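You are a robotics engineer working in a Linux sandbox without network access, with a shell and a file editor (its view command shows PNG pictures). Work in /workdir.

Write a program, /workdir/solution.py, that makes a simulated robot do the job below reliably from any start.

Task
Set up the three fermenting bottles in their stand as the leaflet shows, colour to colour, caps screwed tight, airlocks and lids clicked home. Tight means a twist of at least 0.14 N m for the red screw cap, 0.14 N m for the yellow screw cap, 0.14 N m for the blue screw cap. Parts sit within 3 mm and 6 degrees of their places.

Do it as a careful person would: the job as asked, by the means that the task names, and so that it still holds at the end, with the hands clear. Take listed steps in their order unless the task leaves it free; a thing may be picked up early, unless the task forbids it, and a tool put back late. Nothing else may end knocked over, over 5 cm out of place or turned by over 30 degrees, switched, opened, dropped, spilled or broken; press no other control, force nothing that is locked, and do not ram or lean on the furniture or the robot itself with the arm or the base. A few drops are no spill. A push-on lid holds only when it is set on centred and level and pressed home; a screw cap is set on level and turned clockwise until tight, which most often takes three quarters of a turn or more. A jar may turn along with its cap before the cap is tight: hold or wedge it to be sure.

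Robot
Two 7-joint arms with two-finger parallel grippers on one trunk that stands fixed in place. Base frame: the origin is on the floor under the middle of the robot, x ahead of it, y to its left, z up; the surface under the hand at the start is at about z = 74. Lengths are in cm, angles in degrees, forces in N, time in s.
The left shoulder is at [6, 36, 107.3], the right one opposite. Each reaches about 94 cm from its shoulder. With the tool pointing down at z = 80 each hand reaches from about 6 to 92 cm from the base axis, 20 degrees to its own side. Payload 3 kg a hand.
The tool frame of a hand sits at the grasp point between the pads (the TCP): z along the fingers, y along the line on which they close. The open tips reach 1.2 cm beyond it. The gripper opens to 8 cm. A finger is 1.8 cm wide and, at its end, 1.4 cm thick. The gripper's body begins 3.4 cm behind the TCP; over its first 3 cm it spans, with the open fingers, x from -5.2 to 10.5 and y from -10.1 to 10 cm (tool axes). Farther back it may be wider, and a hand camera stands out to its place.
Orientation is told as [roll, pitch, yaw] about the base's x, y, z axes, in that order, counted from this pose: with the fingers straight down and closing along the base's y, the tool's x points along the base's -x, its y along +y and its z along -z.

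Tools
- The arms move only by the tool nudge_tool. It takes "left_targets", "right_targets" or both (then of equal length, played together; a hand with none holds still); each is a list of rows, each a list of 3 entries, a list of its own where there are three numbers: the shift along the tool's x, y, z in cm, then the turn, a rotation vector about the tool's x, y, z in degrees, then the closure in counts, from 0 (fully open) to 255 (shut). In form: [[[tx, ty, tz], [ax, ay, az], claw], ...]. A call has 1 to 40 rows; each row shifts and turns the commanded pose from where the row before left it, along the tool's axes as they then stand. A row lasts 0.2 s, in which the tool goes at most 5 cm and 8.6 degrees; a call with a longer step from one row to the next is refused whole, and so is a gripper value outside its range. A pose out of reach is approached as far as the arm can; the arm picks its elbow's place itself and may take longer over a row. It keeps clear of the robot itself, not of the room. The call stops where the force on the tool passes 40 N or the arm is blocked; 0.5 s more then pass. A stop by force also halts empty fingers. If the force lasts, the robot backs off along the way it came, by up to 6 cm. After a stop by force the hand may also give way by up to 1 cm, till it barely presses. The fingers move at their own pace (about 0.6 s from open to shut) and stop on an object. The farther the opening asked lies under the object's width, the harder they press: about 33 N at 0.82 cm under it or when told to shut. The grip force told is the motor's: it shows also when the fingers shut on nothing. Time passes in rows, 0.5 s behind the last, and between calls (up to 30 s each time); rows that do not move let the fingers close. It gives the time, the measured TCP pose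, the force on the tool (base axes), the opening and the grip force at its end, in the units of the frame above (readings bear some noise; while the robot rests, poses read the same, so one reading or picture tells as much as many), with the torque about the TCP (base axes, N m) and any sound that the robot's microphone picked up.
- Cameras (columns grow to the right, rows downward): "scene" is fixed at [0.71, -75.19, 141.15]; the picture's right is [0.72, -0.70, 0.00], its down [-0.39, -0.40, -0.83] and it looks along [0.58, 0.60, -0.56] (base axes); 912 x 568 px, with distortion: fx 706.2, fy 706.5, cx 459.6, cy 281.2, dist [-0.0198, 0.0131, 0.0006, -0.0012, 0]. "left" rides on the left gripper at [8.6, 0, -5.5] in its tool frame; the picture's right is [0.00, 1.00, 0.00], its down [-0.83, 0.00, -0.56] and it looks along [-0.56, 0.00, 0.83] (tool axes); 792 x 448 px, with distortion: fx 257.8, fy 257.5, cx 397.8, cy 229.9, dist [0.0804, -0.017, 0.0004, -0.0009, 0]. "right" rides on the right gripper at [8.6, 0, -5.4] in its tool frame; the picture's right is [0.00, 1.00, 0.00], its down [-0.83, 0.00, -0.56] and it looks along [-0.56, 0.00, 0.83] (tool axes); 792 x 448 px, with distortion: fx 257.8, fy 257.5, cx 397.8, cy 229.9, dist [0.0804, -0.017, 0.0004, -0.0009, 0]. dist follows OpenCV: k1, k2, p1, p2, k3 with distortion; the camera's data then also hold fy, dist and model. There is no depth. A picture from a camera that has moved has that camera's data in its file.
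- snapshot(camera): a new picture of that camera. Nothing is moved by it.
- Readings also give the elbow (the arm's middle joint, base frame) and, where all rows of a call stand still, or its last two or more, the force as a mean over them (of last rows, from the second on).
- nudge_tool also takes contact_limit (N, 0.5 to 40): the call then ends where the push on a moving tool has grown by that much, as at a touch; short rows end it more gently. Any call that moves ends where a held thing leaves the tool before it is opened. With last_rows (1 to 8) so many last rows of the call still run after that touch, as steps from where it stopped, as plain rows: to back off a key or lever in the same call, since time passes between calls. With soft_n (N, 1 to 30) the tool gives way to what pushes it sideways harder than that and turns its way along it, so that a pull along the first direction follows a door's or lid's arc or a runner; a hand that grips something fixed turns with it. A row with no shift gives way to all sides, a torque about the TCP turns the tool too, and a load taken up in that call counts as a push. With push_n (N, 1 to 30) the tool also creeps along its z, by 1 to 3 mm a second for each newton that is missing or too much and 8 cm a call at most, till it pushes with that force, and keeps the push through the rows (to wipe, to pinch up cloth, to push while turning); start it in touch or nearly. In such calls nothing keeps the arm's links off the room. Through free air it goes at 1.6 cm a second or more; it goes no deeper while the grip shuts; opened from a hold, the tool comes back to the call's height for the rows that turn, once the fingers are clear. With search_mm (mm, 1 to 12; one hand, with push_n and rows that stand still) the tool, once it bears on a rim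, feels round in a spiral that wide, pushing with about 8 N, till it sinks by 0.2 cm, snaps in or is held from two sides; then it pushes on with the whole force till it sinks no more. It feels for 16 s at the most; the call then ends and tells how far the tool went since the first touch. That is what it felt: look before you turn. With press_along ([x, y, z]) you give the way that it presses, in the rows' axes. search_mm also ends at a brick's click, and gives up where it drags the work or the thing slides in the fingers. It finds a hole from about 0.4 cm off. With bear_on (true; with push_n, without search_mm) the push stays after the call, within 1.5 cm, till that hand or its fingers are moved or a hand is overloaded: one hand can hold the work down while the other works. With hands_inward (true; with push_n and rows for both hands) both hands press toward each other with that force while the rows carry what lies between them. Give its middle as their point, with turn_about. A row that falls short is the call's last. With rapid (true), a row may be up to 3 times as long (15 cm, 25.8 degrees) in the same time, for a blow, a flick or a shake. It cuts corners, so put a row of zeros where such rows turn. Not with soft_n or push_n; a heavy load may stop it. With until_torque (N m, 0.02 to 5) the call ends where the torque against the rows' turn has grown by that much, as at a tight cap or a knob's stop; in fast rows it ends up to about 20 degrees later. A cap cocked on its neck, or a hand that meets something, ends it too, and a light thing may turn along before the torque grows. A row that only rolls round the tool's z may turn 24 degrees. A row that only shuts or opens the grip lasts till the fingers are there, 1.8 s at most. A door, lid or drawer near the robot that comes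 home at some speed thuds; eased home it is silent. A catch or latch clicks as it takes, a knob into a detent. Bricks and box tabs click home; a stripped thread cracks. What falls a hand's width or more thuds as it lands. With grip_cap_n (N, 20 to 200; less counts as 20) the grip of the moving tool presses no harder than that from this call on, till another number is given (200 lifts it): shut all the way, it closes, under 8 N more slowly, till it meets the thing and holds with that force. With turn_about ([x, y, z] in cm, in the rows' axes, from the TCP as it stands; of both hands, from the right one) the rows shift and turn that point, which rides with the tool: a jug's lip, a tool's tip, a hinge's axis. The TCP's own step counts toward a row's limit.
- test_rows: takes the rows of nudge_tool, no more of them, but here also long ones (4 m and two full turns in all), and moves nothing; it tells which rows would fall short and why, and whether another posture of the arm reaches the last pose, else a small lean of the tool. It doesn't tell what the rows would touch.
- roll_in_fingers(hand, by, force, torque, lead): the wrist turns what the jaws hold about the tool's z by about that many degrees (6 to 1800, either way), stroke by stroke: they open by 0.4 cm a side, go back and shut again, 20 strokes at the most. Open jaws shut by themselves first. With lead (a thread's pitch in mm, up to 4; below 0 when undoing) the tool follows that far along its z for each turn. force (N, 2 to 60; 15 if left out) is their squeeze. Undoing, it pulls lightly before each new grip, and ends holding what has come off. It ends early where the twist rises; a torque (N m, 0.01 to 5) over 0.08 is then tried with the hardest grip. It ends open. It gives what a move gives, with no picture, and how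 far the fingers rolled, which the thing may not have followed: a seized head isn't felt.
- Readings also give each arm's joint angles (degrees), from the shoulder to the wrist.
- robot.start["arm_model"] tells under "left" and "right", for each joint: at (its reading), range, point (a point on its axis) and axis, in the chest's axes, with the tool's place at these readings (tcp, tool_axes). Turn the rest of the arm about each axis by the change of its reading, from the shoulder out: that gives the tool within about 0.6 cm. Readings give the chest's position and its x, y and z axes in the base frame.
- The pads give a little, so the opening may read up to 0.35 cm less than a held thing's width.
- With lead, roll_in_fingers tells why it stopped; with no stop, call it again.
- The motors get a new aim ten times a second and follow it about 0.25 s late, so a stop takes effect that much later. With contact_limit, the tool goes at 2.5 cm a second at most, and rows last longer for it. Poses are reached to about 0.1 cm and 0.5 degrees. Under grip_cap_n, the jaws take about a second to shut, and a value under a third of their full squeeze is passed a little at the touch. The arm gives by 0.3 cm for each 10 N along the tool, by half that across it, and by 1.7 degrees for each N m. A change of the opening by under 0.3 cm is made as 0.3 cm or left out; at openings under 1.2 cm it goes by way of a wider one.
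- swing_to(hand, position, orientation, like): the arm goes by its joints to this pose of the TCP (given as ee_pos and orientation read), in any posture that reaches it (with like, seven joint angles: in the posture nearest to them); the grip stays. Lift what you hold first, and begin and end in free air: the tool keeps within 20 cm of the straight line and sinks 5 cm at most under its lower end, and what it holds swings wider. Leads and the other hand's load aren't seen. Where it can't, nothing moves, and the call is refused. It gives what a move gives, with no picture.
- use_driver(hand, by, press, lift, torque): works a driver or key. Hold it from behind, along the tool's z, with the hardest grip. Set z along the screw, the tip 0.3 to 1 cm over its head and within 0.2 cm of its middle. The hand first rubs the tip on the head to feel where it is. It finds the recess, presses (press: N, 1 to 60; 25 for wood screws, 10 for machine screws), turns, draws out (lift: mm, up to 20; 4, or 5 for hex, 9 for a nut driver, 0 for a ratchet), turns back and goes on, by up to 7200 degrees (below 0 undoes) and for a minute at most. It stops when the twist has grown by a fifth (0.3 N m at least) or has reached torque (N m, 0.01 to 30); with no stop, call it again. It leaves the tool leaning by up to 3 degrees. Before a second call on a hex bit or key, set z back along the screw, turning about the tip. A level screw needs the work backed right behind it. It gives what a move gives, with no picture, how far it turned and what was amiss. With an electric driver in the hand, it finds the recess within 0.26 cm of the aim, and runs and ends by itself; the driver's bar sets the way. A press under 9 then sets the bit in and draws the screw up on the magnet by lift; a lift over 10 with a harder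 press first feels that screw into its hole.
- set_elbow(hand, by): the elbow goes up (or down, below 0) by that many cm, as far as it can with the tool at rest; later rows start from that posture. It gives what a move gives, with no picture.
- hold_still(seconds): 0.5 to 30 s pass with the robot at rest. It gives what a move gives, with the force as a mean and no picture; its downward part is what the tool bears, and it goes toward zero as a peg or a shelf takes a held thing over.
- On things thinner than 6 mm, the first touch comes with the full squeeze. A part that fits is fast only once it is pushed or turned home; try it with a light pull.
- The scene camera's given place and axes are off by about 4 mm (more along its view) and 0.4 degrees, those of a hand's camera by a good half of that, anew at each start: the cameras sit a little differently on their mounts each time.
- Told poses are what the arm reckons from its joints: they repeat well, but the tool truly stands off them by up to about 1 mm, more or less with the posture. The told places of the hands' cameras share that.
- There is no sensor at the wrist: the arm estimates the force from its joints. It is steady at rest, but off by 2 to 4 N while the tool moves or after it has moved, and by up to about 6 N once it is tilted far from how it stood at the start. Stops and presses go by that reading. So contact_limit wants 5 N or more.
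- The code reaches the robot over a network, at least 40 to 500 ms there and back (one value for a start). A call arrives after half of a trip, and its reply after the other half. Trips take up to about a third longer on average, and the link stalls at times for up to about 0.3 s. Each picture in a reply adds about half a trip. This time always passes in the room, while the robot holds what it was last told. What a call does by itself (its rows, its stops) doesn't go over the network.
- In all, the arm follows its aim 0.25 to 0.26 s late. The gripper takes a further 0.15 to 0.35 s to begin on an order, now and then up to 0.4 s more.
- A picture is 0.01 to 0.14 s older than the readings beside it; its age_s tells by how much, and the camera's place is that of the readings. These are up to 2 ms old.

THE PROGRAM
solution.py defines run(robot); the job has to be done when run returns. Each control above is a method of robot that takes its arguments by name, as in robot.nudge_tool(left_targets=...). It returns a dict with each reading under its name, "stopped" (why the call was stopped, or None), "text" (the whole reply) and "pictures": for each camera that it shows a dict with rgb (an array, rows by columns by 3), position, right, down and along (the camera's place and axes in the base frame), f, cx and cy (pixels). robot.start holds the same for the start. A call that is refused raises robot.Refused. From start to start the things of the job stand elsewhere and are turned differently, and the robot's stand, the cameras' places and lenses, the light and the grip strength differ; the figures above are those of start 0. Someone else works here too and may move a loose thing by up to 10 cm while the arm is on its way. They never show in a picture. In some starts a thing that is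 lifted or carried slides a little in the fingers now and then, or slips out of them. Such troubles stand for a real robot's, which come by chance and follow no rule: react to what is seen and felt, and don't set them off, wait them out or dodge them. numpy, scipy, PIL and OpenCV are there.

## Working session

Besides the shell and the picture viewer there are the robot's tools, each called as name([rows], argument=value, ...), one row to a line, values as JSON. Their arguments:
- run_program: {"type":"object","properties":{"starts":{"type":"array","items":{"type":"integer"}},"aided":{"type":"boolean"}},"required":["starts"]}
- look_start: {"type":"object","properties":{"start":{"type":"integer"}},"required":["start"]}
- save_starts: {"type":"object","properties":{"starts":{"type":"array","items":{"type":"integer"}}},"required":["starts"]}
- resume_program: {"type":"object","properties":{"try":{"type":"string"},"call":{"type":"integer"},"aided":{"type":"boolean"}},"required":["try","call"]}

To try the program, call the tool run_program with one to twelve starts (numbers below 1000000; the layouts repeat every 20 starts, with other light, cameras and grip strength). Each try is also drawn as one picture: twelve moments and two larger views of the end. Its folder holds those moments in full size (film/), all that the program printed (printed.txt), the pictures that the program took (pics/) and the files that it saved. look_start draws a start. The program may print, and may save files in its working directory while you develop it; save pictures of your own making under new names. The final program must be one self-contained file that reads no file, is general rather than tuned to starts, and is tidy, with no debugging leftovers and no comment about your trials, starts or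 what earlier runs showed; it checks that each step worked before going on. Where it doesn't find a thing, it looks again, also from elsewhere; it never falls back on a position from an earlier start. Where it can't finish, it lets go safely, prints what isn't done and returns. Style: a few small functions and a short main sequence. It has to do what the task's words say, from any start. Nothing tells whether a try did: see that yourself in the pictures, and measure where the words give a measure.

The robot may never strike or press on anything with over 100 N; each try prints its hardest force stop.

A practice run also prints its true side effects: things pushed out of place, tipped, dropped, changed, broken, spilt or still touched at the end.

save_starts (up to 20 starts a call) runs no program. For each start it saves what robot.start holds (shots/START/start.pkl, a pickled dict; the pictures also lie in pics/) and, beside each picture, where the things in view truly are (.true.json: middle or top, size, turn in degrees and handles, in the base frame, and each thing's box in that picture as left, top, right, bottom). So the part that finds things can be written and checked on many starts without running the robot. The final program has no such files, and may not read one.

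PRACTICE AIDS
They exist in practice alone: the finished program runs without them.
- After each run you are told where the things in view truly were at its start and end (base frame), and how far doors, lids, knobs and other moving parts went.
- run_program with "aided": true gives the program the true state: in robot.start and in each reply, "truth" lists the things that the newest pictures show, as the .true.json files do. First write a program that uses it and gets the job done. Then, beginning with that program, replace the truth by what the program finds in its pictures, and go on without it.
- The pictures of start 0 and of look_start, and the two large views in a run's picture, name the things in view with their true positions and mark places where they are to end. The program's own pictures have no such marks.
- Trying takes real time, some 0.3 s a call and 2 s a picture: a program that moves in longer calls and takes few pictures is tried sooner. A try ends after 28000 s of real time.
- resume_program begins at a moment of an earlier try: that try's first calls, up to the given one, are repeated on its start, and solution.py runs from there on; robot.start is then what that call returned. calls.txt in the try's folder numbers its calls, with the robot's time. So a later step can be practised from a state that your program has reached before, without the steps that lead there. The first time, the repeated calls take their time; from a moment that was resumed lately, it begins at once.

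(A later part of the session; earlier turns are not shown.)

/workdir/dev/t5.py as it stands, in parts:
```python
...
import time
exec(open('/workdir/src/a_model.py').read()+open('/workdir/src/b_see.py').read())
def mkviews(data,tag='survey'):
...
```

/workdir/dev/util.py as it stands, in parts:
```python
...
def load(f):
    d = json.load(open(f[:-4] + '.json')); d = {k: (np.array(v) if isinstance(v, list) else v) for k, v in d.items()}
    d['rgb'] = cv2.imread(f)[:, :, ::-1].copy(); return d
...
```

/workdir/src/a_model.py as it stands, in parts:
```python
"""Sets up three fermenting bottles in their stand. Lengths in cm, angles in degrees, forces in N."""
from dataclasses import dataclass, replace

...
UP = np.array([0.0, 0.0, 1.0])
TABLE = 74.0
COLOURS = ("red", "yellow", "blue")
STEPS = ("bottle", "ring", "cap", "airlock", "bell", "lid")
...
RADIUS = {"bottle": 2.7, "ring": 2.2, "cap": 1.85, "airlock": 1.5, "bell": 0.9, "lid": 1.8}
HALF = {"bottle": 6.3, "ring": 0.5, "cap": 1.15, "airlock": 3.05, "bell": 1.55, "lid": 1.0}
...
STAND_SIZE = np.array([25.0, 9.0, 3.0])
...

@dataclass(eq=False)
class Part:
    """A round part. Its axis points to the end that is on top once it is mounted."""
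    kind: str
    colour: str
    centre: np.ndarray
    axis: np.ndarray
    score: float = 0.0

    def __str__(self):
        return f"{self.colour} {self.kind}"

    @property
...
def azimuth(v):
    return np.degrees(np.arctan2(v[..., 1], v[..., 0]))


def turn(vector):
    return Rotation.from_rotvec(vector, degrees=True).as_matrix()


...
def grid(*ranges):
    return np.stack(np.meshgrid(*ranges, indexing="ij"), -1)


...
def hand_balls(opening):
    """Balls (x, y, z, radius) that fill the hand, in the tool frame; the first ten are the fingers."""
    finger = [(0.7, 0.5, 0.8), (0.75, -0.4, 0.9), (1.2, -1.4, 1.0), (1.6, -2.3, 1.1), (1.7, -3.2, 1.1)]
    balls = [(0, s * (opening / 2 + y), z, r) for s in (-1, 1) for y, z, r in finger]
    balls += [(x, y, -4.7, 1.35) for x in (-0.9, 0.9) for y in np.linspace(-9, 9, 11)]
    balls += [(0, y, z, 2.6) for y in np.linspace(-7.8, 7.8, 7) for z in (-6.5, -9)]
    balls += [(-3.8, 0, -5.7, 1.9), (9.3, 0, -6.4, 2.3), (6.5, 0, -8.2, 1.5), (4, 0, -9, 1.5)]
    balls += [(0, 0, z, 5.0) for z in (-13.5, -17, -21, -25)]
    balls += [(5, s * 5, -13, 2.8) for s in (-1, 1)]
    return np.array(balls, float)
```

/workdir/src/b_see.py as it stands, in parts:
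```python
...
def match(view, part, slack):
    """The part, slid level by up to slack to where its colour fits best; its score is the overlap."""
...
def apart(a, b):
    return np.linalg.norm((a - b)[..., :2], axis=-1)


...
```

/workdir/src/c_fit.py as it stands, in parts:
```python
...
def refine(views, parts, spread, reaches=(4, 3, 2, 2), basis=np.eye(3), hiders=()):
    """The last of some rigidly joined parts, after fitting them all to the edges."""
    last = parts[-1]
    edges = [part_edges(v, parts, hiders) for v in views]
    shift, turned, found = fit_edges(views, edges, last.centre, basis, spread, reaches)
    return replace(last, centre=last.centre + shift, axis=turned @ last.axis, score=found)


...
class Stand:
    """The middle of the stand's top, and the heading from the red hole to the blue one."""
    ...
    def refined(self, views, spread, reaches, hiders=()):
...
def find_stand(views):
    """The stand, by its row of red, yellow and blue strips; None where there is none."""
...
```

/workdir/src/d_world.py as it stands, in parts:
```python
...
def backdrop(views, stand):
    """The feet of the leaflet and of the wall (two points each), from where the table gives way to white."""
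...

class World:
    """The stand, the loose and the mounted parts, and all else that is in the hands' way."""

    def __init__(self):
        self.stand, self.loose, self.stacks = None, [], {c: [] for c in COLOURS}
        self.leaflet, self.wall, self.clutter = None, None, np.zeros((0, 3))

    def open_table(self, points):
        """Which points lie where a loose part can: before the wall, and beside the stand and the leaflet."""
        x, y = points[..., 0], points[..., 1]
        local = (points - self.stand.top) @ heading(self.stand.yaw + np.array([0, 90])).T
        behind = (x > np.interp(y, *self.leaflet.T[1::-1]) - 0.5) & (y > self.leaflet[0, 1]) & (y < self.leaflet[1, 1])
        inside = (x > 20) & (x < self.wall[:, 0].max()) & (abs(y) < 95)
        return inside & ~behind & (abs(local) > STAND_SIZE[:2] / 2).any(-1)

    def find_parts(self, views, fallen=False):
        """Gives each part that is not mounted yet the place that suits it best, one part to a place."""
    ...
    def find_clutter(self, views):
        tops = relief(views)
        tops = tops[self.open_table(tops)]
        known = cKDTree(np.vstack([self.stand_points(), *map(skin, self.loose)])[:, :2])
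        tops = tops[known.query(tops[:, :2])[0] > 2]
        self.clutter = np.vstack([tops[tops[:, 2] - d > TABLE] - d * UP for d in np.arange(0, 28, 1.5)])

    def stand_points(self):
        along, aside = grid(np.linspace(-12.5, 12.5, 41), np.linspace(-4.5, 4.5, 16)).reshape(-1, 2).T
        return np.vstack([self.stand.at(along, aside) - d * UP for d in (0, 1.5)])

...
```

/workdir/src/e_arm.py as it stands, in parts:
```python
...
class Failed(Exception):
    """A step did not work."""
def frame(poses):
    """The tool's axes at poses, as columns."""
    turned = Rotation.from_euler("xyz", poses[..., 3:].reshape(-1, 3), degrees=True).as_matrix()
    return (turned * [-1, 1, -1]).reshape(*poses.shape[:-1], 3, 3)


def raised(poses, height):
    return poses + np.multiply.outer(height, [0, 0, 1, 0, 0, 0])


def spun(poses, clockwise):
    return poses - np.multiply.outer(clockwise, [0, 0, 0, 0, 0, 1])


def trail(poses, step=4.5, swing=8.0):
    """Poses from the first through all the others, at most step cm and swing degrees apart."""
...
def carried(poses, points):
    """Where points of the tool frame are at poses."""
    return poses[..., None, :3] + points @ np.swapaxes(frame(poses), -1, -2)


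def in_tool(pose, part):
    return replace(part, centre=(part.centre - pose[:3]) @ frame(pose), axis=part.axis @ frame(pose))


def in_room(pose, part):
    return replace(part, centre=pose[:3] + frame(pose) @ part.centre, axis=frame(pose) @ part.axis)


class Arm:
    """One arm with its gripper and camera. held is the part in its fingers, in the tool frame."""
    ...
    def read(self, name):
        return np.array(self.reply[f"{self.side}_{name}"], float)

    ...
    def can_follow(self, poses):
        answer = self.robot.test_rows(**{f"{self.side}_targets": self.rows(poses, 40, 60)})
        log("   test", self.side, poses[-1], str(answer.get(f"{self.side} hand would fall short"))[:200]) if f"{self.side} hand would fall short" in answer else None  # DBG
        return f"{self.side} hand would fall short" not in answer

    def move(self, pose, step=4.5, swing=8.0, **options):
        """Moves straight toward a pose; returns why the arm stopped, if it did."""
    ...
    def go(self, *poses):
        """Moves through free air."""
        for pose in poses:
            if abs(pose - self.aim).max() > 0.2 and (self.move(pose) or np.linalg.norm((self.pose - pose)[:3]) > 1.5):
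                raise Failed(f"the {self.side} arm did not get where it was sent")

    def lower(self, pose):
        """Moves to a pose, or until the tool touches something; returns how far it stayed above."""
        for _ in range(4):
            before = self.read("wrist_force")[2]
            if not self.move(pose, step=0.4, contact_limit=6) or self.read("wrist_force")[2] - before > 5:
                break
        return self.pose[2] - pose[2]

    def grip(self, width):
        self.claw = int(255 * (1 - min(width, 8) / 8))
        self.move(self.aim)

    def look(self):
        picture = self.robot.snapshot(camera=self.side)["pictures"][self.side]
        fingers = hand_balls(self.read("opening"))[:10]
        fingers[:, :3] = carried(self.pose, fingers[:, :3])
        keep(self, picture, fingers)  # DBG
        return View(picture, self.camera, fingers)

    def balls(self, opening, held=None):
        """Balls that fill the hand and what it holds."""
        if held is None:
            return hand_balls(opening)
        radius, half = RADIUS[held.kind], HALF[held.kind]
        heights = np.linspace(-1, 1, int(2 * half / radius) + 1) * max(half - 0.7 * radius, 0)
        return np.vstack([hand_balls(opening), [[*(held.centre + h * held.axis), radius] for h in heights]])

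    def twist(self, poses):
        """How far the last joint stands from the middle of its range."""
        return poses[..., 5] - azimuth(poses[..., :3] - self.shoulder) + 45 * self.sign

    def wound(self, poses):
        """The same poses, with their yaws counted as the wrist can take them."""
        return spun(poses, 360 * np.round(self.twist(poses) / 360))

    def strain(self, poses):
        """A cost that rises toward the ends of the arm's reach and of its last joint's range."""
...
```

View /tmp/a.png

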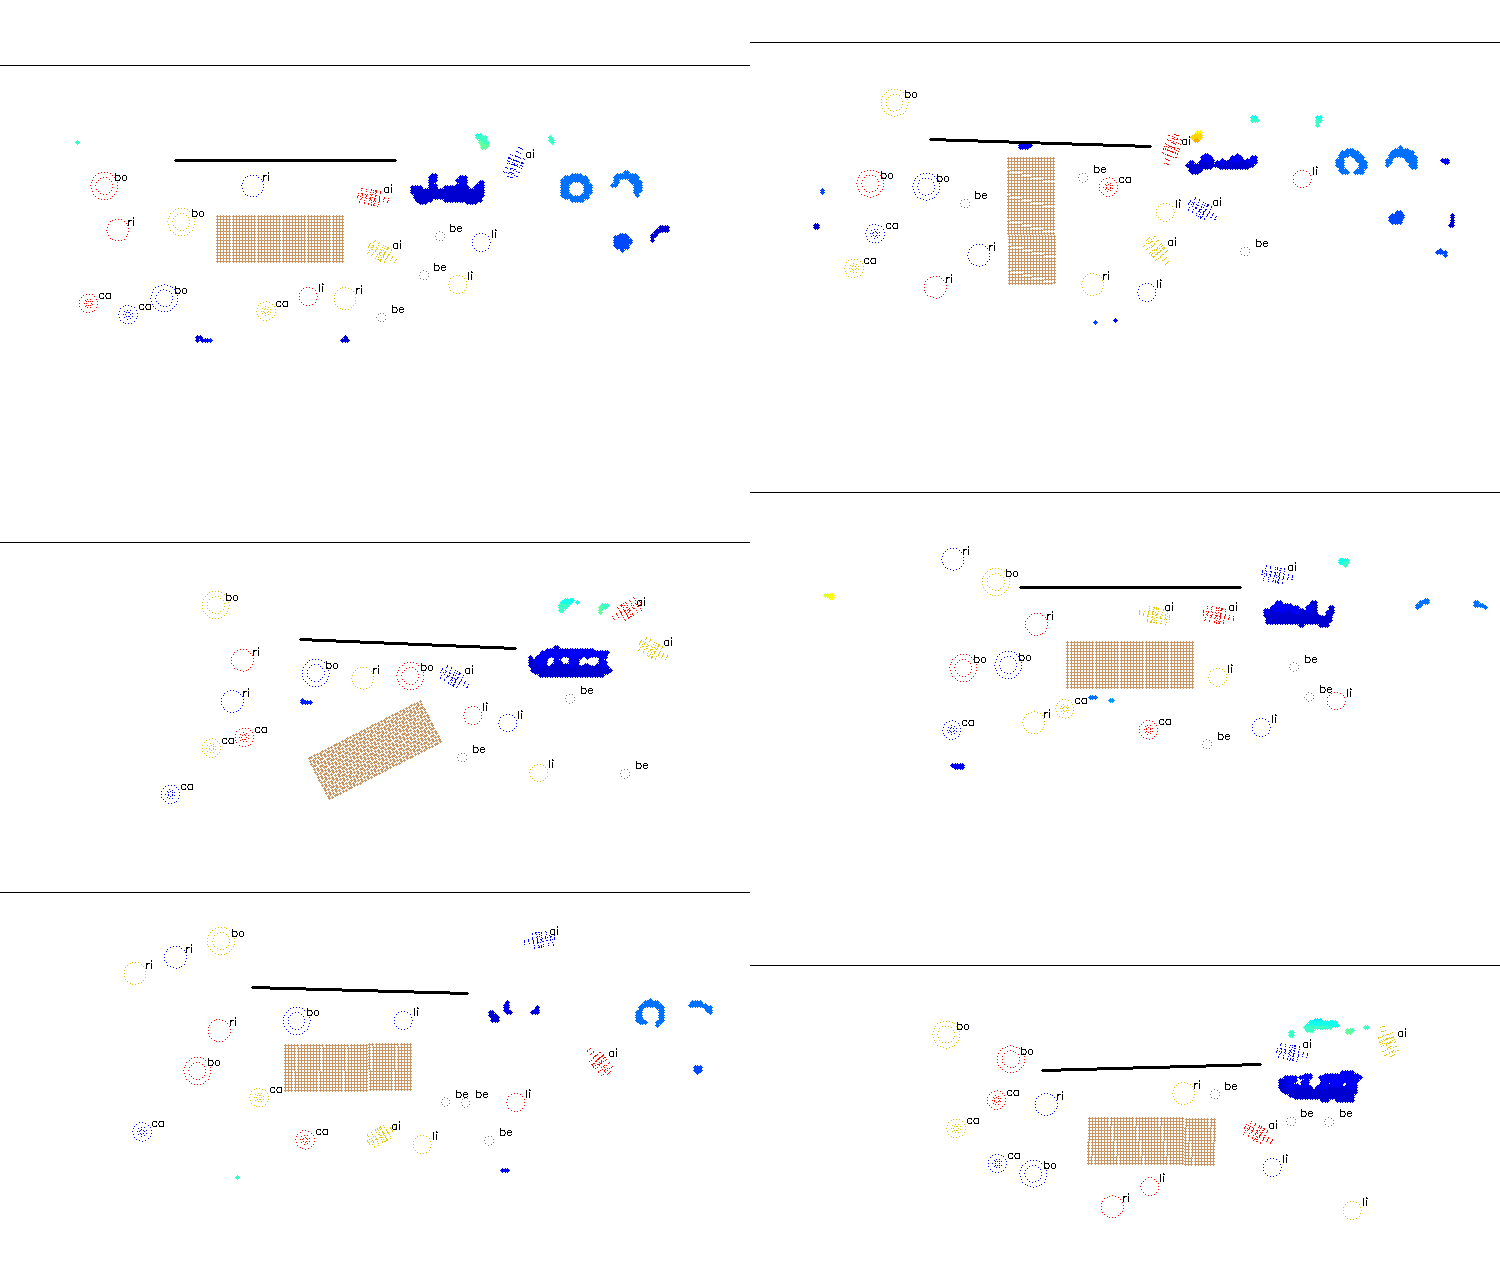

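```bash
cd /workdir && cat > src/f_plan.py <<'EOF'
# ---------------------------------------------------------------- planning

# Where a part is held: how far up its axis, and how far beyond the TCP that point lies.
HOLD = {"bottle": (5.0, 0), "ring": (0.15, 0.8), "cap": (-0.1, 0.5), "airlock": (0.7, 0), "bell": (1.05, 0.6), "lid": (0.05, 0.5)}
WIDTH = {"bottle": 3.0, "ring": 4.4, "cap": 3.65, "airlock": 3.0, "bell": 1.8, "lid": 3.6}
PLAY, HOVER = 1.0, 6.0
EASY, AWKWARD, TOO_DEAR = 2.0, 3.5, 9.0
YAWS, PITCHES = np.arange(0, 360, 10.0), (-36, -26, -20, -12, 0, 12, 20, 28, 36, 46)


def endwise(held):
    return abs(held.axis[1]) > 0.7


def span(held):
    """The opening at which the fingers hold a part."""
    return 2 * HALF[held.kind] if endwise(held) else WIDTH[held.kind]


def crowding(obstacles, poses, balls, scale):
    """A cost for each pose that rises as the balls, carried to it, come near anything."""
    points = carried(poses, balls[:, :3])
    gaps = obstacles.query(points, distance_upper_bound=10)[0]
    gaps[..., 10:HAND] = np.minimum(gaps, points[..., 2] - TABLE)[..., 10:HAND]
    return 6 * np.exp(-(gaps - balls[:, 3]).min(-1) / scale)


def ranked(arm, obstacles, poses, width):
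    """(cost, pose) for coming down on each of the poses with the fingers round that width, the cheapest first."""
    poses = arm.wound(poses)
    costs = arm.strain(poses) + 0.002 * abs(arm.twist(poses)) + 0.012 * abs(poses[:, 4])
    poses, costs = poses[costs < TOO_DEAR], costs[costs < TOO_DEAR]
    if len(poses):
        descents = raised(poses[:, None], np.linspace(0, HOVER, 3))
        costs += crowding(obstacles, descents, hand_balls(width + PLAY), 0.6).max(1)
    return [(costs[i], poses[i]) for i in costs.argsort() if costs[i] < TOO_DEAR]


def posed(pitch, yaws):
    return grid([0.0], [0], [0], [0], [pitch], yaws).reshape(-1, 6)


def grasps(part, pitch, yaws):
    """Poses at which the fingers hold a part, with their tips clear of the table."""
    poses = posed(pitch, yaws)
    height, depth = (0, 0) if endwise(in_tool(poses[0], part)) else HOLD[part.kind]
    poses[:, :3] = part.centre + height * part.axis - depth * frame(poses)[..., 2]
    lowest = 1.2 * np.cos(np.radians(pitch)) + 0.9 * abs(np.sin(np.radians(pitch)))
    poses[:, 2] = np.maximum(poses[:, 2], TABLE + 0.2 + lowest)
    return poses


def ways_to_grasp(arms, world, part):
    """(cost, arm, ranked grasps) for each way in which the part can sit in the fingers, the cheapest first."""
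    obstacles, found = world.obstacles([part]), []
    sides = range(0, 360, 180 if part.kind == "bottle" else 90)
    for yaws in [[azimuth(part.axis) + side] for side in sides] if part.lying else [YAWS]:
        for poses in (grasps(part, pitch, yaws) for pitch in PITCHES):
            held = in_tool(poses[0], part)
            found += [(picks[0][0] + endwise(held), arm, picks) for arm in arms
                      if (picks := ranked(arm, obstacles, poses, span(held)))]
    return sorted(found, key=lambda way: way[0])


def upright_pitch(held):
    return np.degrees(np.arctan2(held.axis[0], -held.axis[2]))


def settings(held, centre, pitch, yaws):
    """Poses that bring a held part's middle to a place."""
    poses = posed(pitch, yaws)
    poses[:, :3] = centre - frame(poses) @ held.centre
    return poses


def ways_to_seat(arm, obstacles, held, seat):
    if endwise(held) or abs(upright_pitch(held)) > 80:
        return []
    return ranked(arm, obstacles, settings(held, seat.centre, upright_pitch(held), YAWS), span(held))


def plans(arms, world, part, colour):
    """(cost, arm, ranked grasps, ranked poses on the seat) for mounting a part in one go, the cheapest first."""
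    obstacles, seat, found = world.obstacles(world.stacks[colour]), world.seat(part.kind, colour), []
    for cost, arm, picks in ways_to_grasp(arms, world, part):
        if len(found) < 6 and (puts := ways_to_seat(arm, obstacles, in_tool(picks[0][1], part), seat)):
            found.append((cost + puts[0][0], arm, picks, puts))
    return sorted(found, key=lambda plan: plan[0])


def cheapest(options):
    return options[0][0] if options else TOO_DEAR


def ways_to_put_aside(arms, arm, world, pitch, colour):
    """Ranked poses that put the held part on free table, from where it is easy to mount."""
    held, obstacles, found = arm.held, world.obstacles(), []
    later, part = world.ahead(held.kind), in_room(posed(pitch, [0])[0], held)
    room = obstacles.query(world.spots + 2 * UP)[0].clip(max=8) - 0.03 * apart(world.spots, world.stand.top)
    for spot in world.spots[np.argsort(-room)[:12]]:
        poses = settings(held, spot + UP * (RADIUS if part.lying else HALF)[held.kind], pitch, YAWS[::3])
        for cost, pose in ranked(arm, obstacles, poses, span(held))[:8 if part.lying else 1]:
            found.append((cost + cheapest(plans(arms, later, in_room(pose, held), colour)), pose))
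        found.sort(key=lambda way: way[0])
        if cheapest(found) < EASY:
            break
    return found


def longest_stroke(arm, world, cap):
    """The longest clockwise turn that the hand can make on a cap: its degrees and its first pose."""
    free = ranked(arm, world.obstacles(world.stacks[cap.colour]), grasps(cap, 0, YAWS), WIDTH["cap"])
    poses = sorted((pose for cost, pose in free if cost < EASY), key=lambda pose: pose[5])
    runs = np.split(np.reshape(poses, (-1, 6)), np.flatnonzero(np.diff([pose[5] for pose in poses]) > 11) + 1)
    run = max(runs, key=len)
    return (run[-1, 5] - run[0, 5], run[-1]) if len(run) else (0, None)


def routes(arm, obstacles, goal):
    """Ways to a pose, up, across and down, perhaps drawn back on the way; the safest first."""
    ways, balls = [], arm.balls()
    for height, farthest in grid([99, 104, 109], [100, 70, 60, 50, 40]).reshape(-1, 2):
        corners = np.array([arm.aim, goal])
        corners[:, 0], corners[:, 2] = corners[:, 0].clip(max=farthest), corners[:, 2].clip(min=height)
        way = trail([arm.aim, *corners, goal], 2.5, 12)
        cost = crowding(obstacles, way, balls, 1.2).sum() + arm.strain(way).max() + 0.02 * len(way)
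        ways.append((cost, [*corners, goal]))
    return [way for _, way in sorted(ways, key=lambda way: way[0])]


def reachable(arm, choices):
    """The cheapest of the ranked poses that the arm confirms it can come down on, or None."""
    for _, pose in choices[:1] + choices[1:12:2]:
        corners = np.array([arm.aim, pose])
        corners[:, 0], corners[:, 2] = corners[:, 0].clip(max=60), corners[:, 2].clip(min=104)
        if arm.can_follow([*corners, raised(pose, HOVER), pose]):
            return pose


EOF
python - <<'EOF'
p='/workdir/src/e_arm.py'; s=open(p).read()
a=s.index('    def balls(self'); b=s.index('    def twist')
s=s[:a]+'''    def balls(self):
        """Balls that fill the hand and what it holds."""
        hand, held = hand_balls(self.read("opening")), self.held
        if held is None:
            return hand
        radius, half = RADIUS[held.kind], HALF[held.kind]
        heights = np.linspace(-1, 1, int(2 * half / radius) + 1) * max(half - 0.7 * radius, 0)
        return np.vstack([hand, [[*(held.centre + h * held.axis), radius] for h in heights]])

'''+s[b:]
open(p,'w').write(s)
p='/workdir/src/a_model.py'; s=open(p).read()
s=s.replace('''    return np.array(balls, float)
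''','''    return np.array(balls, float)


HAND = len(hand_balls(0))
''')
s=s.replace('from dataclasses import dataclass, replace','from dataclasses import dataclass, field, replace')
open(p,'w').write(s)
p='/workdir/src/d_world.py'; s=open(p).read()
a=s.index('class World'); b=s.index('    def open_table')
s=s[:a]+'''@dataclass
class World:
    """The stand, the loose and the mounted parts, all else that is in the hands' way, and spots on the table."""
    stand: Stand
    leaflet: np.ndarray = None
    wall: np.ndarray = None
    clutter: np.ndarray = None
    spots: np.ndarray = None
    loose: list = field(default_factory=list)
    stacks: dict = field(default_factory=lambda: {c: [] for c in COLOURS})

'''+s[b:]
s=s.replace('''    def stand_points(self):''','''    def find_spots(self):
        """Places between the parts, which are sure to be on the table."""
        places = np.array([p.centre[:2] for p in self.loose] + [self.stand.top[:2]])
        middles = np.unique(4 * np.round((places + places[:, None]).reshape(-1, 2) / 8), axis=0)
        spots = np.insert(middles, 2, TABLE, axis=1)
        self.spots = spots[self.open_table(spots) & (spots[:, 0] > places[:, 0].min() + 3)]

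    def stand_points(self):''')
s=s.rstrip()+'''

    def ahead(self, kind):
        """The world as it will be once all parts of this kind are mounted, but with those still lying about too."""
        step = STEPS.index(kind)
        stacks = {c: [self.seat(k, c) for k in STEPS[:step + 1]] for c in COLOURS}
        return replace(self, stacks=stacks, loose=[p for p in self.loose if p.kind in STEPS[step:]])


'''
open(p,'w').write(s)
EOF
cat > src/g_job.py <<'EOF'
# ---------------------------------------------------------------- doing

OUTLOOKS = {"left": [(40, 34), (47, 6), (64, 10), (56, 40)], "right": [(43, -24), (59, -22), (64, -52), (50, -56)]}
# How far over its seat a part first meets what takes it, and how far over it a light push leaves it.
ENTRY = {"bottle": 2.0, "ring": 2.9, "cap": 1.5, "airlock": 1.8, "bell": 3.0, "lid": 1.7}
RESTS = {"bottle": 0.0, "ring": 0.0, "cap": 0.45, "airlock": 0.15, "bell": 0.4, "lid": 0.3}


def rest_pose(arm):
    return np.array([38, 50 * arm.sign, 110, 0, 0, 0.0])


def travel(arm, world, goal):
    if abs(goal - arm.aim).max() > 1:
        way = next((w for w in routes(arm, world.obstacles(), goal)[:8] if arm.can_follow(w)), None)
        if way is None:
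            raise Failed(f"the {arm.side} arm finds no way")
        arm.go(*way)


def park(arms, world, but=None):
    for arm in arms:
        if arm is not but:
            travel(arm, world, rest_pose(arm))


def tour(arms, shift=0.0):
    """Pictures of the whole table from high above it, taken from the rest poses and back."""
    views = []
    for arm in arms:
        for x, y in OUTLOOKS[arm.side]:
            arm.go(np.array([x - abs(shift), y + shift, 110, 0, 15, 0]))
            views.append(arm.look())
        arm.go(rest_pose(arm))
    return views


def calibrate(arm, stand, leaflet):
    """Finds the camera's fix from views round the stand; returns the stand as this arm sees it."""
    place, views = np.array([min(stand.top[0] - 2, leaflet[:, 0].min() - 10), stand.top[1], 0]), []
    outward = azimuth(place - arm.shoulder)
    poses = [np.array([*place[:2], z, 0, pitch, outward - arm.sign * yaw])
             for yaw, pitch, z in [(0, -25, 97), (-90, 0, 94), (0, 0, 94), (90, 0, 94), (180, 0, 94), (90, 25, 95)]]
    arm.go(raised(poses[0], 10))
    for pose in poses:
        if arm.can_follow([pose]):
            arm.go(pose)
            views.append(arm.look())
    arm.go(raised(arm.aim, 10), rest_pose(arm))
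    return stand.refined(views, [1, 1, 0.3, 1e-3, 1e-3, 3] + [0.2] * 6, (14, 12, 10, 8, 6, 4, 3, 2, 2))


def survey(arms):
    """Finds the stand, the parts and the obstacles, and brings both arms to agree on where they are."""
    for arm in arms:
        arm.go(raised(arm.aim, 110 - arm.aim[2]), rest_pose(arm))
    for shift in (0, 6, -6):
        views = tour(arms, shift)
        if stand := find_stand(views):
            break
    else:
        raise Failed("the stand is not to be seen")
    leaflet, _ = backdrop(views, stand)
    seen = [calibrate(arm, stand, leaflet) for arm in arms]
    stand = Stand(np.append(np.mean([s.top[:2] for s in seen], 0), TABLE + STAND_SIZE[2]), seen[0].yaw)
    for arm, own in zip(arms, seen):
        arm.camera.offset = stand.top - own.top
        arm.aim = arm.pose
    world = World(stand, *backdrop(views, stand))
    world.find_parts(views)
    world.find_clutter(views)
    world.find_spots()
    note_world(arms, world, seen)  # DBG
    return world


def look_closely(view, part):
    """A loose part as a close view shows it."""
    guesses = [replace(part, axis=turn(a * UP) @ part.axis) for a in (range(-30, 31, 10) if part.lying else [0])]
    rough = max((match(view, guess, 1.5) for guess in guesses), key=lambda p: p.score)
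    fine = refine([view], [rough], [0.2, 0.2, 1e-3, 1e-3, 1e-3, 5 if part.lying else 1e-3], (5, 4, 3, 2))
    note_fit("loose", part, rough, fine)  # DBG
    if rough.score < 0.5:
        raise Failed(f"the {part} is not where it was")
    return fine


def pick(arms, arm, world, part, grasp):
    """Takes a loose part off the table."""
    width = span(in_tool(grasp, part))
    park(arms, world, but=arm)
    arm.grip(width + PLAY)
    travel(arm, world, raised(grasp, HOVER))
    seen = look_closely(arm.look(), part)
    swung = (azimuth(seen.axis) - azimuth(part.axis) + 180) % 360 - 180 if part.lying else 0
    grasp = grasps(seen, grasp[4], [grasp[5] + swung])[0]
    arm.go(raised(grasp, HOVER - 1))
    if arm.lower(grasp) > 0.3:
        raise Failed(f"something is in the way of the {part}")
    arm.grip(0)
    if abs(arm.read("opening") - width) > 0.4:
        raise Failed(f"the fingers missed the {part}")
    arm.held = in_tool(arm.pose, seen)
    arm.held.centre[1] = 0
    world.loose.remove(part)
    note_held("picked", arm)  # DBG
    arm.look()  # DBG
    arm.go(raised(arm.aim, HOVER))


def let_go(arm, width):
    """Takes the push off, opens the fingers and lifts the hand clear."""
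    if (push := arm.read("wrist_force")[2]) > 8:
        arm.move(raised(arm.aim, 0.025 * push))
    arm.grip(width + PLAY)
    arm.held, arm.aim = None, arm.pose
    arm.go(raised(arm.aim, HOVER))


def put_aside(arms, arm, world, pitch, colour):
    pose = reachable(arm, ways_to_put_aside(arms, arm, world, pitch, colour))
    if pose is None:
        raise Failed(f"there is no room for the {arm.held}")
    travel(arm, world, raised(pose, 2))
    arm.lower(raised(pose, -0.05))
    world.loose.append(in_room(pose, arm.held))
    let_go(arm, span(arm.held))


def shift(arms, world, part, colour):
    """Moves a part from where it is hard to mount to where that is easy."""
    for _, arm, picks in ways_to_grasp(arms, world, part)[:6]:
        if (grasp := reachable(arm, picks)) is not None:
            log("SHIFT", part, part.centre, arm.side, grasp, picks[0][0])  # DBG
            pick(arms, arm, world, part, grasp)
            return put_aside(arms, arm, world, grasp[4], colour)
    raise Failed(f"no hand gets at the {part}")


def make_room(arms, world):
    """Moves the parts that the bottles would hem in."""
    for part in [p for p in world.loose if p.kind != "bottle"]:
        colour, later = "yellow" if part.kind == "bell" else part.colour, world.ahead(part.kind)
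        if cheapest(plans(arms, later, part, colour)) > AWKWARD:
            if cheapest(ways_to_grasp(arms, world, part)) + 1 < cheapest(ways_to_grasp(arms, later, part)):
                shift(arms, world, part, colour)


def fetch(arms, world, kind, colour):
    """Picks up the part for a seat so that it can be mounted; returns the arm that has it."""
    for limit in (AWKWARD, TOO_DEAR):
        parts = [p for p in world.loose if (p.kind, p.colour) == (kind, world.seat(kind, colour).colour)]
        if not parts:
            raise Failed(f"the {world.seat(kind, colour)} is not to be seen")
        options = sorted(((*plan, p) for p in parts for plan in plans(arms, world, p, colour)), key=lambda o: o[0])
        for cost, arm, picks, puts, part in options:
            if cost < limit and (grasp := reachable(arm, picks)) is not None and reachable(arm, puts) is not None:
                log("FETCH", part, part.centre, arm.side, grasp, round(cost, 2))  # DBG
                pick(arms, arm, world, part, grasp)
                return arm
        shift(arms, world, parts[0], colour)
    raise Failed(f"no hand can mount the {parts[0]}")


def press_home(arm):
    """Presses down, harder and harder, until there is a click."""
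    for _ in range(16):
        if "snap" in arm.heard or arm.read("wrist_force")[2] > 31:
            break
        arm.move(raised(arm.aim, -0.25), step=0.13)
    if "snap" not in arm.heard:
        raise Failed(f"the {arm.held} did not click")


def insert(arm, pose):
    """Lowers the held part to its pose on the seat, feeling for the way in if it lands on a rim."""
    kind = arm.held.kind
    arm.go(raised(pose, ENTRY[kind] + 0.6))
    arm.heard = ""
    if arm.lower(raised(pose, RESTS[kind] - 0.4)) > 0.8:
        arm.move(arm.aim, push_n=10, search_mm=5, press_along=(-UP @ frame(pose)).tolist())
        if arm.pose[2] > pose[2] + RESTS[kind] + 0.4:
            raise Failed(f"the {arm.held} does not go in")
    if kind in ("airlock", "lid"):
        press_home(arm)


def set_on(arm, world, colour):
    """Carries the held part to its seat, mounts it and lets go."""
    seat = world.seat(arm.held.kind, colour)
    pose = reachable(arm, ways_to_seat(arm, world.obstacles(world.stacks[colour]), arm.held, seat))
    if pose is None:
        raise Failed(f"the {arm.side} hand does not get the {seat} to its seat")
    travel(arm, world, raised(pose, ENTRY[seat.kind] + 2))
    note_held("hover", arm, seat)  # DBG
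    view = arm.look()
    insert(arm, pose)
    note_held("in", arm, seat)  # DBG
    let_go(arm, span(arm.held))
    note_held("after", arm, seat)  # DBG
    view = arm.look()
    world.stacks[colour].append(seat)


def tighten(arms, world, colour):
    """Screws a cap down in strokes, pressing the bottle into the stand so that it does not turn along."""
    cap = world.stacks[colour][-1]
    arm, length, start = max(((a, *longest_stroke(a, world, cap)) for a in arms), key=lambda o: o[1] + 0.5 * o[0].aim[0])
    log("TIGHTEN", colour, arm.side, length, start)  # DBG
    if length < 45:
        raise Failed(f"no hand has room to turn the {cap}")
    park(arms, world, but=arm)
    arm.grip(WIDTH["cap"] + PLAY)
    travel(arm, world, raised(start, HOVER))
    note_held("cap", arm, cap)  # DBG
    view = arm.look()
    arm.lower(start)
    turned = 0
    while turned < 900:
        arm.go(start)
        arm.grip(0)
        for _ in range(int(length / 45)):
            arm.move(spun(arm.aim, 45), push_n=10 if turned < 400 else 22)
            turned += 45
            note_turn(arm, cap, turned)  # DBG
        arm.move(raised(arm.aim, 0.025 * arm.read("wrist_force")[2]))
        arm.grip(WIDTH["cap"] + PLAY)
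        arm.aim = arm.pose
    arm.go(raised(arm.aim, HOVER))
    note_held("tight", arm, cap)  # DBG
    view = arm.look()


def recover(arms, world, colour, attempt):
    """Backs off after a step has failed, empties the hands and looks the table over again."""
    for arm in arms:
        if arm.held and arm.read("opening") < span(arm.held) - 0.6:
            arm.held = None
        if arm.held is None:
            arm.grip(max(arm.read("opening") + PLAY, 3))
        arm.aim = arm.pose
        arm.move(raised(arm.aim, HOVER if arm.aim[2] < 100 else 0))
        arm.look()  # DBG
        if arm.held:
            put_aside(arms, arm, world, upright_pitch(arm.held) + 90 * (arm.held.kind == "airlock"), colour)
        arm.grip(8)
    park(arms, world)
    world.find_parts(tour(arms, (0, 5, -5)[attempt % 3]), fallen=True)
    note_loose(world)  # DBG


def mount(arms, world, kind, colour):
    for attempt in range(3):
        try:
            if len(world.stacks[colour]) == STEPS.index(kind):
                set_on(fetch(arms, world, kind, colour), world, colour)
                if kind == "cap":
                    tighten(arms, world, colour)
            return
        except Failed as trouble:
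            print(f"{trouble}; looking again")
            log("FAILED", trouble)  # DBG
            recover(arms, world, colour, attempt)


def run(robot):
    robot = Spy(robot)  # DBG
    arms = [Arm(robot, side) for side in ("left", "right")]
    try:
        world = survey(arms)
        make_room(arms, world)
        for kind in STEPS:
            for colour in ("yellow", "red", "blue"):
                mount(arms, world, kind, colour)
        park(arms, world)
        print({c: len(s) for c, s in world.stacks.items()})
    except Failed as trouble:
        print("gave up:", trouble)
    finally:  # DBG
        dump()  # DBG
EOF
cat > dev/debug.py <<'EOF'


import pickle, time
np.set_printoptions(precision=2, suppress=True, linewidth=250)
LOG = open('log.txt', 'w'); KEPT = []; STATE = dict(truth=[], tag=None, time=0)
NAMES = {'bottle': 'brew bottle', 'ring': 'neck ring', 'cap': 'screw cap', 'airlock': 'airlock', 'lid': 'vented lid'}
def log(*a): print(*a, file=LOG, flush=True)
class Spy:
    def __init__(s, robot): s.robot = robot; s.start = robot.start; s.Refused = robot.Refused; s.n = 0
    def __getattr__(s, name):
        def call(**k):
            r = getattr(s.robot, name)(**k); s.n += 1; STATE['n'] = s.n
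            if 'truth' in r: STATE['truth'] = r['truth']
            STATE['time'] = r.get('time_s', STATE['time']); return r
        return call
def true_of(part):
    name = 'airlock bell' if part.kind == 'bell' else f'{part.colour} {NAMES[part.kind]}'
    T = [t for t in STATE['truth'] if t['name'] == name]
    return min(T, key=lambda t: np.linalg.norm(t['centre'] - part.centre), default=None)
def err(part):
    t = true_of(part)
    return '?' if t is None else f"true-est {t['centre'] - part.centre} tilt {t['tilt']} yaw {t['yaw']}"
def show(arm, pose, options):
    r = arm.reply
    extra = {k: v for k, v in r.items() if not k.startswith(('left', 'right', 'chest', 'stop')) and k not in ('text', 'truth', 'pictures', 'time_s')}
    log(f"   #{STATE['n']} {r['time_s']} {arm.side[0]}", arm.pose, 'miss', (arm.pose - pose)[:3], 'F', arm.read('wrist_force'), 'w', arm.read('opening'), ''.join(k[0] for k in options), (r['stopped'] or '')[:150], extra or '', err(in_room(arm.pose, arm.held)) if arm.held else '')
def keep(arm, picture, fingers):
    KEPT.append(dict(lens={k: v for k, v in picture.items() if k != 'rgb'}, side=arm.side, fix=arm.camera.fix.copy(), offset=arm.camera.offset.copy(), white=arm.camera.white, fingers=fingers, pose=arm.pose, n=STATE['n'], held=arm.held and dict(vars(arm.held)), tag=STATE['tag'], truth=STATE['truth']))
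    STATE['tag'] = None
    log('   picture', len(KEPT) - 1)
def note_fit(tag, part, rough, fine):
    KEPT[-1]['tag'] = (tag, dict(vars(part)))
    log('FIT', part, 'moved', fine.centre - part.centre, 'scores', round(rough.score, 2), round(fine.score, 2), 'fine-rough', fine.centre - rough.centre, 'az', azimuth(part.axis).round(), azimuth(fine.axis).round(), err(fine))
def note_held(tag, arm, seat=None):
    STATE['tag'] = (tag, seat and dict(vars(seat)))
    log(tag.upper(), arm.held or '', err(in_room(arm.pose, arm.held)) if arm.held else '', ('seat ' + err(seat)) if seat else '')
def note_turn(arm, cap, turned):
    c, b = true_of(cap), true_of(replace(cap, kind='bottle'))
    log('TURN', cap.colour, turned, 'z', arm.pose[2].round(2), 'F', arm.read('wrist_force'), 'tz', arm.read('ft_torque')[2], *((b['yaw'], (c['yaw'] - b['yaw']) % 360, c['centre'], c['tilt']) if c and b else ()))
def note_loose(world):
    log('LOOSE', [(str(p), p.centre.round(1).tolist(), p.lying, round(p.score, 2)) for p in world.loose])
def note_world(arms, world, seen):
    log('WORLD', world.stand, [round(s.score, 2) for s in seen], [(a.camera.fix, a.camera.offset) for a in arms], world.leaflet.ravel(), world.wall[:, 0], len(world.loose), 'cpu', time.process_time())
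    note_loose(world)
    STATE['world'] = dict(stand=(world.stand.top, world.stand.yaw), leaflet=world.leaflet, wall=world.wall, clutter=world.clutter, loose=[(p.kind, p.colour, p.centre, p.axis) for p in world.loose], cams={a.side: (a.camera.fix, a.camera.offset) for a in arms})
def dump():
    log('END', STATE['time'], 'cpu', time.process_time())
    pickle.dump(dict(kept=KEPT, world=STATE.get('world')), open('data.pkl', 'wb'))
EOF
cat > dev/build.py <<'EOF'
import sys,os
text=''.join(open('/workdir/src/'+f).read() for f in sorted(os.listdir('/workdir/src')) if f.endswith('.py'))
if 'final' in sys.argv: text=''.join(l for l in text.splitlines(True) if not l.rstrip().endswith('# DBG'))
else: text+=open('/workdir/dev/debug.py').read()
for a in sys.argv[1:]:
    if a.endswith('.py'): text+='\n'+open(a).read()
open('/workdir/solution.py','w').write(text); compile(text,'s','exec'); print(len(text.splitlines()),'lines')
EOF
cat > dev/p1.py <<'EOF'
from lib import *
class Robot:
    def __init__(s,l): s.start=pickle.load(open(f'/workdir/shots/{l}/start.pkl','rb'))
def load_world(l):
    d=pickle.load(open(f'/tmp/w{l}.pkl','rb')); w=World(Stand(*d['stand']),d['leaflet'],d['wall'],d['clutter'])
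    w.loose=[Part(*p) for p in d['loose']]; w.find_spots(); return w
def do_shift(arms,w,part,c,out,tag):
    G=ways_to_grasp(arms,w,part)
    if not G: out.append(f'{tag} NOGRASP {part} {part.centre[:2].round()}'); return part
    cost,arm,picks=G[0]; g=picks[0][1]; arm.held=in_tool(g,part); w.loose.remove(part)
    A=ways_to_put_aside(arms,arm,w,g[4],c); new=in_room(A[0][1],arm.held); w.loose.append(new)
    out.append(f'{tag} {part} {part.centre[:2].round()} {"end" if endwise(arm.held) else ""} p{g[4]:.0f} {picks[0][0]:.1f}->{new.centre[:2].round()} {A[0][0]:.1f}'); arm.held=None
    return new
if __name__=='__main__':
  for l in map(int,sys.argv[1:]):
    w=load_world(l); r=Robot(l); arms=[Arm(r,s) for s in('left','right')]; out=[]; t0=time.process_time()
    for part in [p for p in w.loose if p.kind!='bottle']:
        c,later=('yellow' if part.kind=='bell' else part.colour),w.ahead(part.kind)
        if cheapest(plans(arms,later,part,c))>AWKWARD and cheapest(ways_to_grasp(arms,w,part))+1<cheapest(ways_to_grasp(arms,later,part)): do_shift(arms,w,part,c,out,'EARLY')
    for kind in STEPS:
        for c in ('yellow','red','blue'):
            seat=w.seat(kind,c); part=[p for p in w.loose if (p.kind,p.colour)==(kind,seat.colour)][0]
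            P=plans(arms,w,part,c)
            if cheapest(P)>AWKWARD: part=do_shift(arms,w,part,c,out,'SHIFT'); P=plans(arms,w,part,c)
            if cheapest(P)>2.6: out.append(f'{part} {cheapest(P):.1f}')
            w.loose.remove(part); w.stacks[c].append(seat)
            if kind=='cap':
                L=[longest_stroke(a,w,seat)[0] for a in arms]
                if max(L)<180: out.append(f'stroke {c} {L}')
    print(l,round(time.process_time()-t0),'; '.join(out))
EOF
export OMP_NUM_THREADS=1; cd dev; (python p1.py 0 1 2 3 4 5 6 7 8 9 > /tmp/o1.txt 2>&1 & python p1.py 10 11 12 13 14 15 16 17 18 19 > /tmp/o2.txt 2>&1; wait); cat /tmp/o1.txt /tmp/o2.txt | sed 's/np.float64//g'; python build.py
```

```text
0 9 
1 19 blue ring 3.3; SHIFT red airlock [ 65. -15.] end p0 0.4->[ 52. -16.] 1.5; SHIFT blue airlock [ 72. -43.]  p36 3.0->[52. 28.] 2.1
2 10 SHIFT NOGRASP red airlock [ 75. -24.]; red airlock 9.0
3 10 SHIFT red airlock [ 82. -52.]  p12 0.4->[60.  0.] 1.8
4 28 SHIFT yellow airlock [ 72. -37.]  p-12 0.9->[52. 12.] 2.0; SHIFT red airlock [ 67. -50.]  p20 1.0->[48.  4.] 1.6; SHIFT blue airlock [ 76. -30.] end p0 0.3->[48.  4.] 1.5
5 11 SHIFT blue airlock [ 54. -31.] end p12 1.1->[44.  8.] 1.4
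6 12 SHIFT red airlock [ 79. -51.]  p0 0.2->[60. 20.] 2.0
7 12 EARLY yellow airlock [ 67. -21.] end p0 0.3->[ 60. -40.] 1.9; SHIFT red airlock [ 67. -34.] end p0 0.3->[64.  4.] 1.6; SHIFT blue airlock [ 75. -45.]  p0 1.0->[64.  4.] 1.4
8 11 SHIFT blue airlock [ 87. -48.] end p-20 0.7->[60. 16.] 1.9
9 12 yellow ring 2.9; SHIFT red airlock [ 82. -41.]  p12 0.4->[56. 20.] 2.0
10 8 
11 11 SHIFT yellow airlock [ 52. -32.] end p0 0.2->[52.  8.] 1.8
12 10 red airlock 3.2
13 11 SHIFT red airlock [ 58. -43.] end p-12 1.1->[52.  0.] 1.7
14 9 blue airlock 2.7
15 11 EARLY red lid [ 68. -12.]  p0 0.6->[64.  8.] 1.2; yellow airlock 2.8; SHIFT blue airlock [ 64. -42.] end p-12 0.8->[48.  8.] 1.6
16 11 EARLY yellow ring [68.  4.]  p0 0.5->[44. 20.] 0.2
17 11 EARLY yellow ring [ 56. -27.]  p0 1.3->[ 48. -64.] 0.1; SHIFT NOGRASP blue airlock [ 64. -48.]; blue airlock 9.0
18 9 
19 9 
1132 lines
```

run_program(starts=[40,47,58], aided=true)

```text
start 40: the program ran to its end; ended at 977 s after 811 calls; force stops 5, the hardest at 186 N; side effects: none; picture: runs/015_start40/film.png
truly, at the start (base frame, cm): bottle stand middle [66.2, 0.9, 75.5], turned -70.0 degrees; red brew bottle middle [44.9, 14.0, 80.3], turned 51.0 degrees; red neck ring middle [47.0, 23.5, 74.5], turned 170.0 degrees; airlock bell middle [72.8, -16.5, 75.5], turned -71.0 degrees; yellow brew bottle middle [71.7, 24.7, 80.3], turned -84.0 degrees; yellow neck ring middle [87.0, 22.8, 74.5], turned 130.0 degrees; airlock bell middle [53.2, -8.2, 75.5], turned 114.0 degrees; blue brew bottle middle [80.4, 36.4, 80.3], turned 73.0 degrees; blue neck ring middle [62.5, 34.3, 74.5], turned -2.0 degrees; airlock bell middle [76.1, -55.4, 75.5], turned -166.0 degrees; red screw cap middle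 [57.9, 22.5, 75.1], turned -71.0 degrees; red airlock middle [60.1, -54.8, 75.5], turned -18.0 degrees; red vented lid middle [50.5, -43.3, 75.0], turned 80.0 degrees; yellow screw cap middle [48.0, -2.6, 75.1], turned -46.0 degrees; yellow airlock middle [57.4, -32.2, 75.5], turned -10.0 degrees; yellow vented lid middle [80.2, -37.4, 75.0], turned -150.0 degrees
truly, at the end (base frame, cm): bottle stand middle [66.3, 0.8, 75.5], turned -70.0 degrees; red brew bottle middle [68.1, 5.6, 79.6], turned -108.0 degrees; red neck ring middle [71.9, 4.5, 79.5], turned -108.0 degrees; airlock bell middle [72.8, -16.5, 75.5], turned -71.0 degrees; yellow brew bottle middle [63.1, 0.6, 81.4], turned -103.0 degrees; yellow neck ring middle [87.0, 22.8, 74.5], turned 130.0 degrees; airlock bell middle [69.1, -6.8, 91.6], turned 114.0 degrees; blue brew bottle middle [69.1, -6.7, 81.3], turned 135.0 degrees; blue neck ring middle [69.1, -6.6, 85.2], turned 135.0 degrees; airlock bell middle [76.1, -55.4, 75.5], turned -166.0 degrees; red screw cap middle [73.9, 3.8, 79.6], turned -108.0 degrees; red airlock middle [56.0, 20.2, 75.5], turned -150.0 degrees; red vented lid middle [50.5, -43.3, 75.0], turned 80.0 degrees; yellow screw cap middle [48.0, -2.6, 75.1], turned -46.0 degrees; yellow airlock middle [57.4, -32.2, 75.5], turned -10.0 degrees; yellow vented lid middle [80.2, -37.4, 75.0], turned -150.0 degrees
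the left arm did not get where it was sent; looking again
the left arm did not get where it was sent; looking again
the left arm did not get where it was sent; looking again
no hand can mount the red airlock; looking again
the red airlock did not click; looking again
the red airlock did not click; looking again
{'red': 3, 'yellow': 1, 'blue': 6}

start 47: the program ran to its end; ended at 1318 s after 1015 calls; force stops 1, the hardest at 140 N; side effects: none; picture: runs/015_start47/film.png
truly, at the start (base frame, cm): bottle stand middle [57.0, -16.0, 75.5], turned -90.0 degrees; red brew bottle middle [56.4, 17.4, 80.3], turned 134.0 degrees; red neck ring middle [65.2, 2.7, 74.5], turned -40.0 degrees; airlock bell middle [41.1, -31.4, 75.5], turned -101.0 degrees; yellow brew bottle middle [73.5, 10.9, 80.3], turned 167.0 degrees; yellow neck ring middle [45.5, 3.3, 74.5], turned -5.0 degrees; airlock bell middle [50.6, -51.7, 75.5], turned -91.0 degrees; blue brew bottle middle [57.0, 8.4, 80.3], turned -80.0 degrees; blue neck ring middle [78.2, 19.5, 74.5], turned 55.0 degrees; airlock bell middle [56.6, -48.7, 75.5], turned -116.0 degrees; red screw cap middle [44.0, -19.6, 75.1], turned 70.0 degrees; red airlock middle [67.0, -33.5, 75.5], turned -107.0 degrees; red vented lid middle [49.8, -57.1, 75.0], turned 126.0 degrees; yellow screw cap middle [48.2, -2.8, 75.1], turned -96.0 degrees; yellow airlock middle [67.1, -20.9, 75.5], turned 79.0 degrees; yellow vented lid middle [54.6, -33.5, 75.0], turned -7.0 degrees
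truly, at the end (base frame, cm): bottle stand middle [57.0, -16.0, 75.5], turned -90.0 degrees; red brew bottle middle [57.1, -8.0, 81.3], turned -60.0 degrees; red neck ring middle [57.1, -8.0, 85.2], turned 50.0 degrees; airlock bell middle [41.1, -31.4, 75.5], turned -101.0 degrees; yellow brew bottle middle [57.1, -16.0, 81.3], turned -106.0 degrees; yellow neck ring middle [57.1, -16.0, 85.2], turned 162.0 degrees; airlock bell middle [50.6, -51.7, 75.5], turned -91.0 degrees; blue brew bottle middle [40.8, -64.4, 76.6], turned 14.0 degrees; blue neck ring middle [41.7, -68.2, 76.5], turned -166.0 degrees; red screw cap middle [57.1, -8.0, 87.4], turned 16.0 degrees; red airlock middle [57.1, -8.0, 89.8], turned 113.0 degrees; red vented lid middle [57.1, -8.0, 92.6], turned 146.0 degrees; yellow screw cap middle [57.1, -16.0, 87.4], turned 131.0 degrees; yellow airlock middle [56.0, 8.2, 75.5], turned -180.0 degrees; yellow vented lid middle [54.6, -33.5, 75.0], turned -7.0 degrees; blue screw cap middle [42.2, -70.3, 76.6], turned 14.0 degrees
the right arm did not get where it was sent; looking again
the yellow airlock is not to be seen; looking again
the yellow airlock does not go in; looking again
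the blue airlock did not click; looking again
the blue airlock did not click; looking again
the blue airlock did not click; looking again
{'red': 6, 'yellow': 3, 'blue': 3}

start 58: the program ran to its end; ended at 1189 s after 941 calls; force stops 1, the hardest at 197 N; side effects: none; picture: runs/015_start58/film.png
truly, at the start (base frame, cm): bottle stand middle [55.7, 5.4, 75.5], turned -89.0 degrees; red brew bottle middle [71.9, 27.5, 80.3], turned 10.0 degrees; red neck ring middle [65.3, 12.1, 74.5], turned -77.0 degrees; airlock bell middle [73.6, -44.4, 75.5], turned -30.0 degrees; yellow brew bottle middle [43.3, 38.3, 80.3], turned -55.0 degrees; yellow neck ring middle [44.6, 29.6, 74.5], turned -33.0 degrees; airlock bell middle [68.0, -22.2, 75.5], turned 166.0 degrees; blue brew bottle middle [67.5, 39.8, 80.3], turned -179.0 degrees; blue neck ring middle [57.3, 39.6, 74.5], turned 158.0 degrees; airlock bell middle [42.4, -6.5, 75.5], turned 85.0 degrees; red screw cap middle [42.9, 8.9, 75.1], turned -79.0 degrees; red airlock middle [75.7, -28.6, 75.5], turned 85.0 degrees; red vented lid middle [52.7, -48.2, 75.0], turned -73.0 degrees; yellow screw cap middle [57.4, 32.0, 75.1], turned 45.0 degrees; yellow airlock middle [44.3, -17.3, 75.5], turned 113.0 degrees; yellow vented lid middle [55.1, -15.1, 75.0], turned 60.0 degrees
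truly, at the end (base frame, cm): bottle stand middle [55.8, 5.4, 75.5], turned -89.0 degrees; red brew bottle middle [55.6, 13.5, 81.3], turned -163.0 degrees; red neck ring middle [55.7, 13.6, 85.2], turned -133.0 degrees; yellow brew bottle middle [55.8, 5.6, 81.3], turned 85.0 degrees; yellow neck ring middle [55.8, 5.6, 85.2], turned 137.0 degrees; airlock bell middle [68.0, -22.2, 75.5], turned 166.0 degrees; blue brew bottle middle [39.2, -6.9, 76.6], turned 51.0 degrees; blue neck ring middle [36.1, -4.4, 76.5], turned 51.0 degrees; airlock bell middle [43.6, -2.0, 75.5], turned 46.0 degrees; red screw cap middle [55.6, 13.5, 87.4], turned 18.0 degrees; red airlock middle [55.6, 13.5, 89.8], turned 140.0 degrees; red vented lid middle [55.6, 13.5, 92.6], turned -13.0 degrees; yellow screw cap middle [55.8, 5.6, 87.4], turned -15.0 degrees; yellow airlock middle [54.1, -17.9, 75.5], turned -166.0 degrees; yellow vented lid middle [55.8, -14.5, 75.0], turned 62.0 degrees; blue screw cap middle [34.5, -3.0, 76.6], turned 51.0 degrees
the fingers missed the blue cap; looking again
the left arm did not get where it was sent; looking again
the yellow airlock is not to be seen; looking again
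the yellow airlock is not to be seen; looking again
the blue airlock did not click; looking again
the blue airlock did not click; looking again
the blue airlock did not click; looking again
{'red': 6, 'yellow': 3, 'blue': 3}
```

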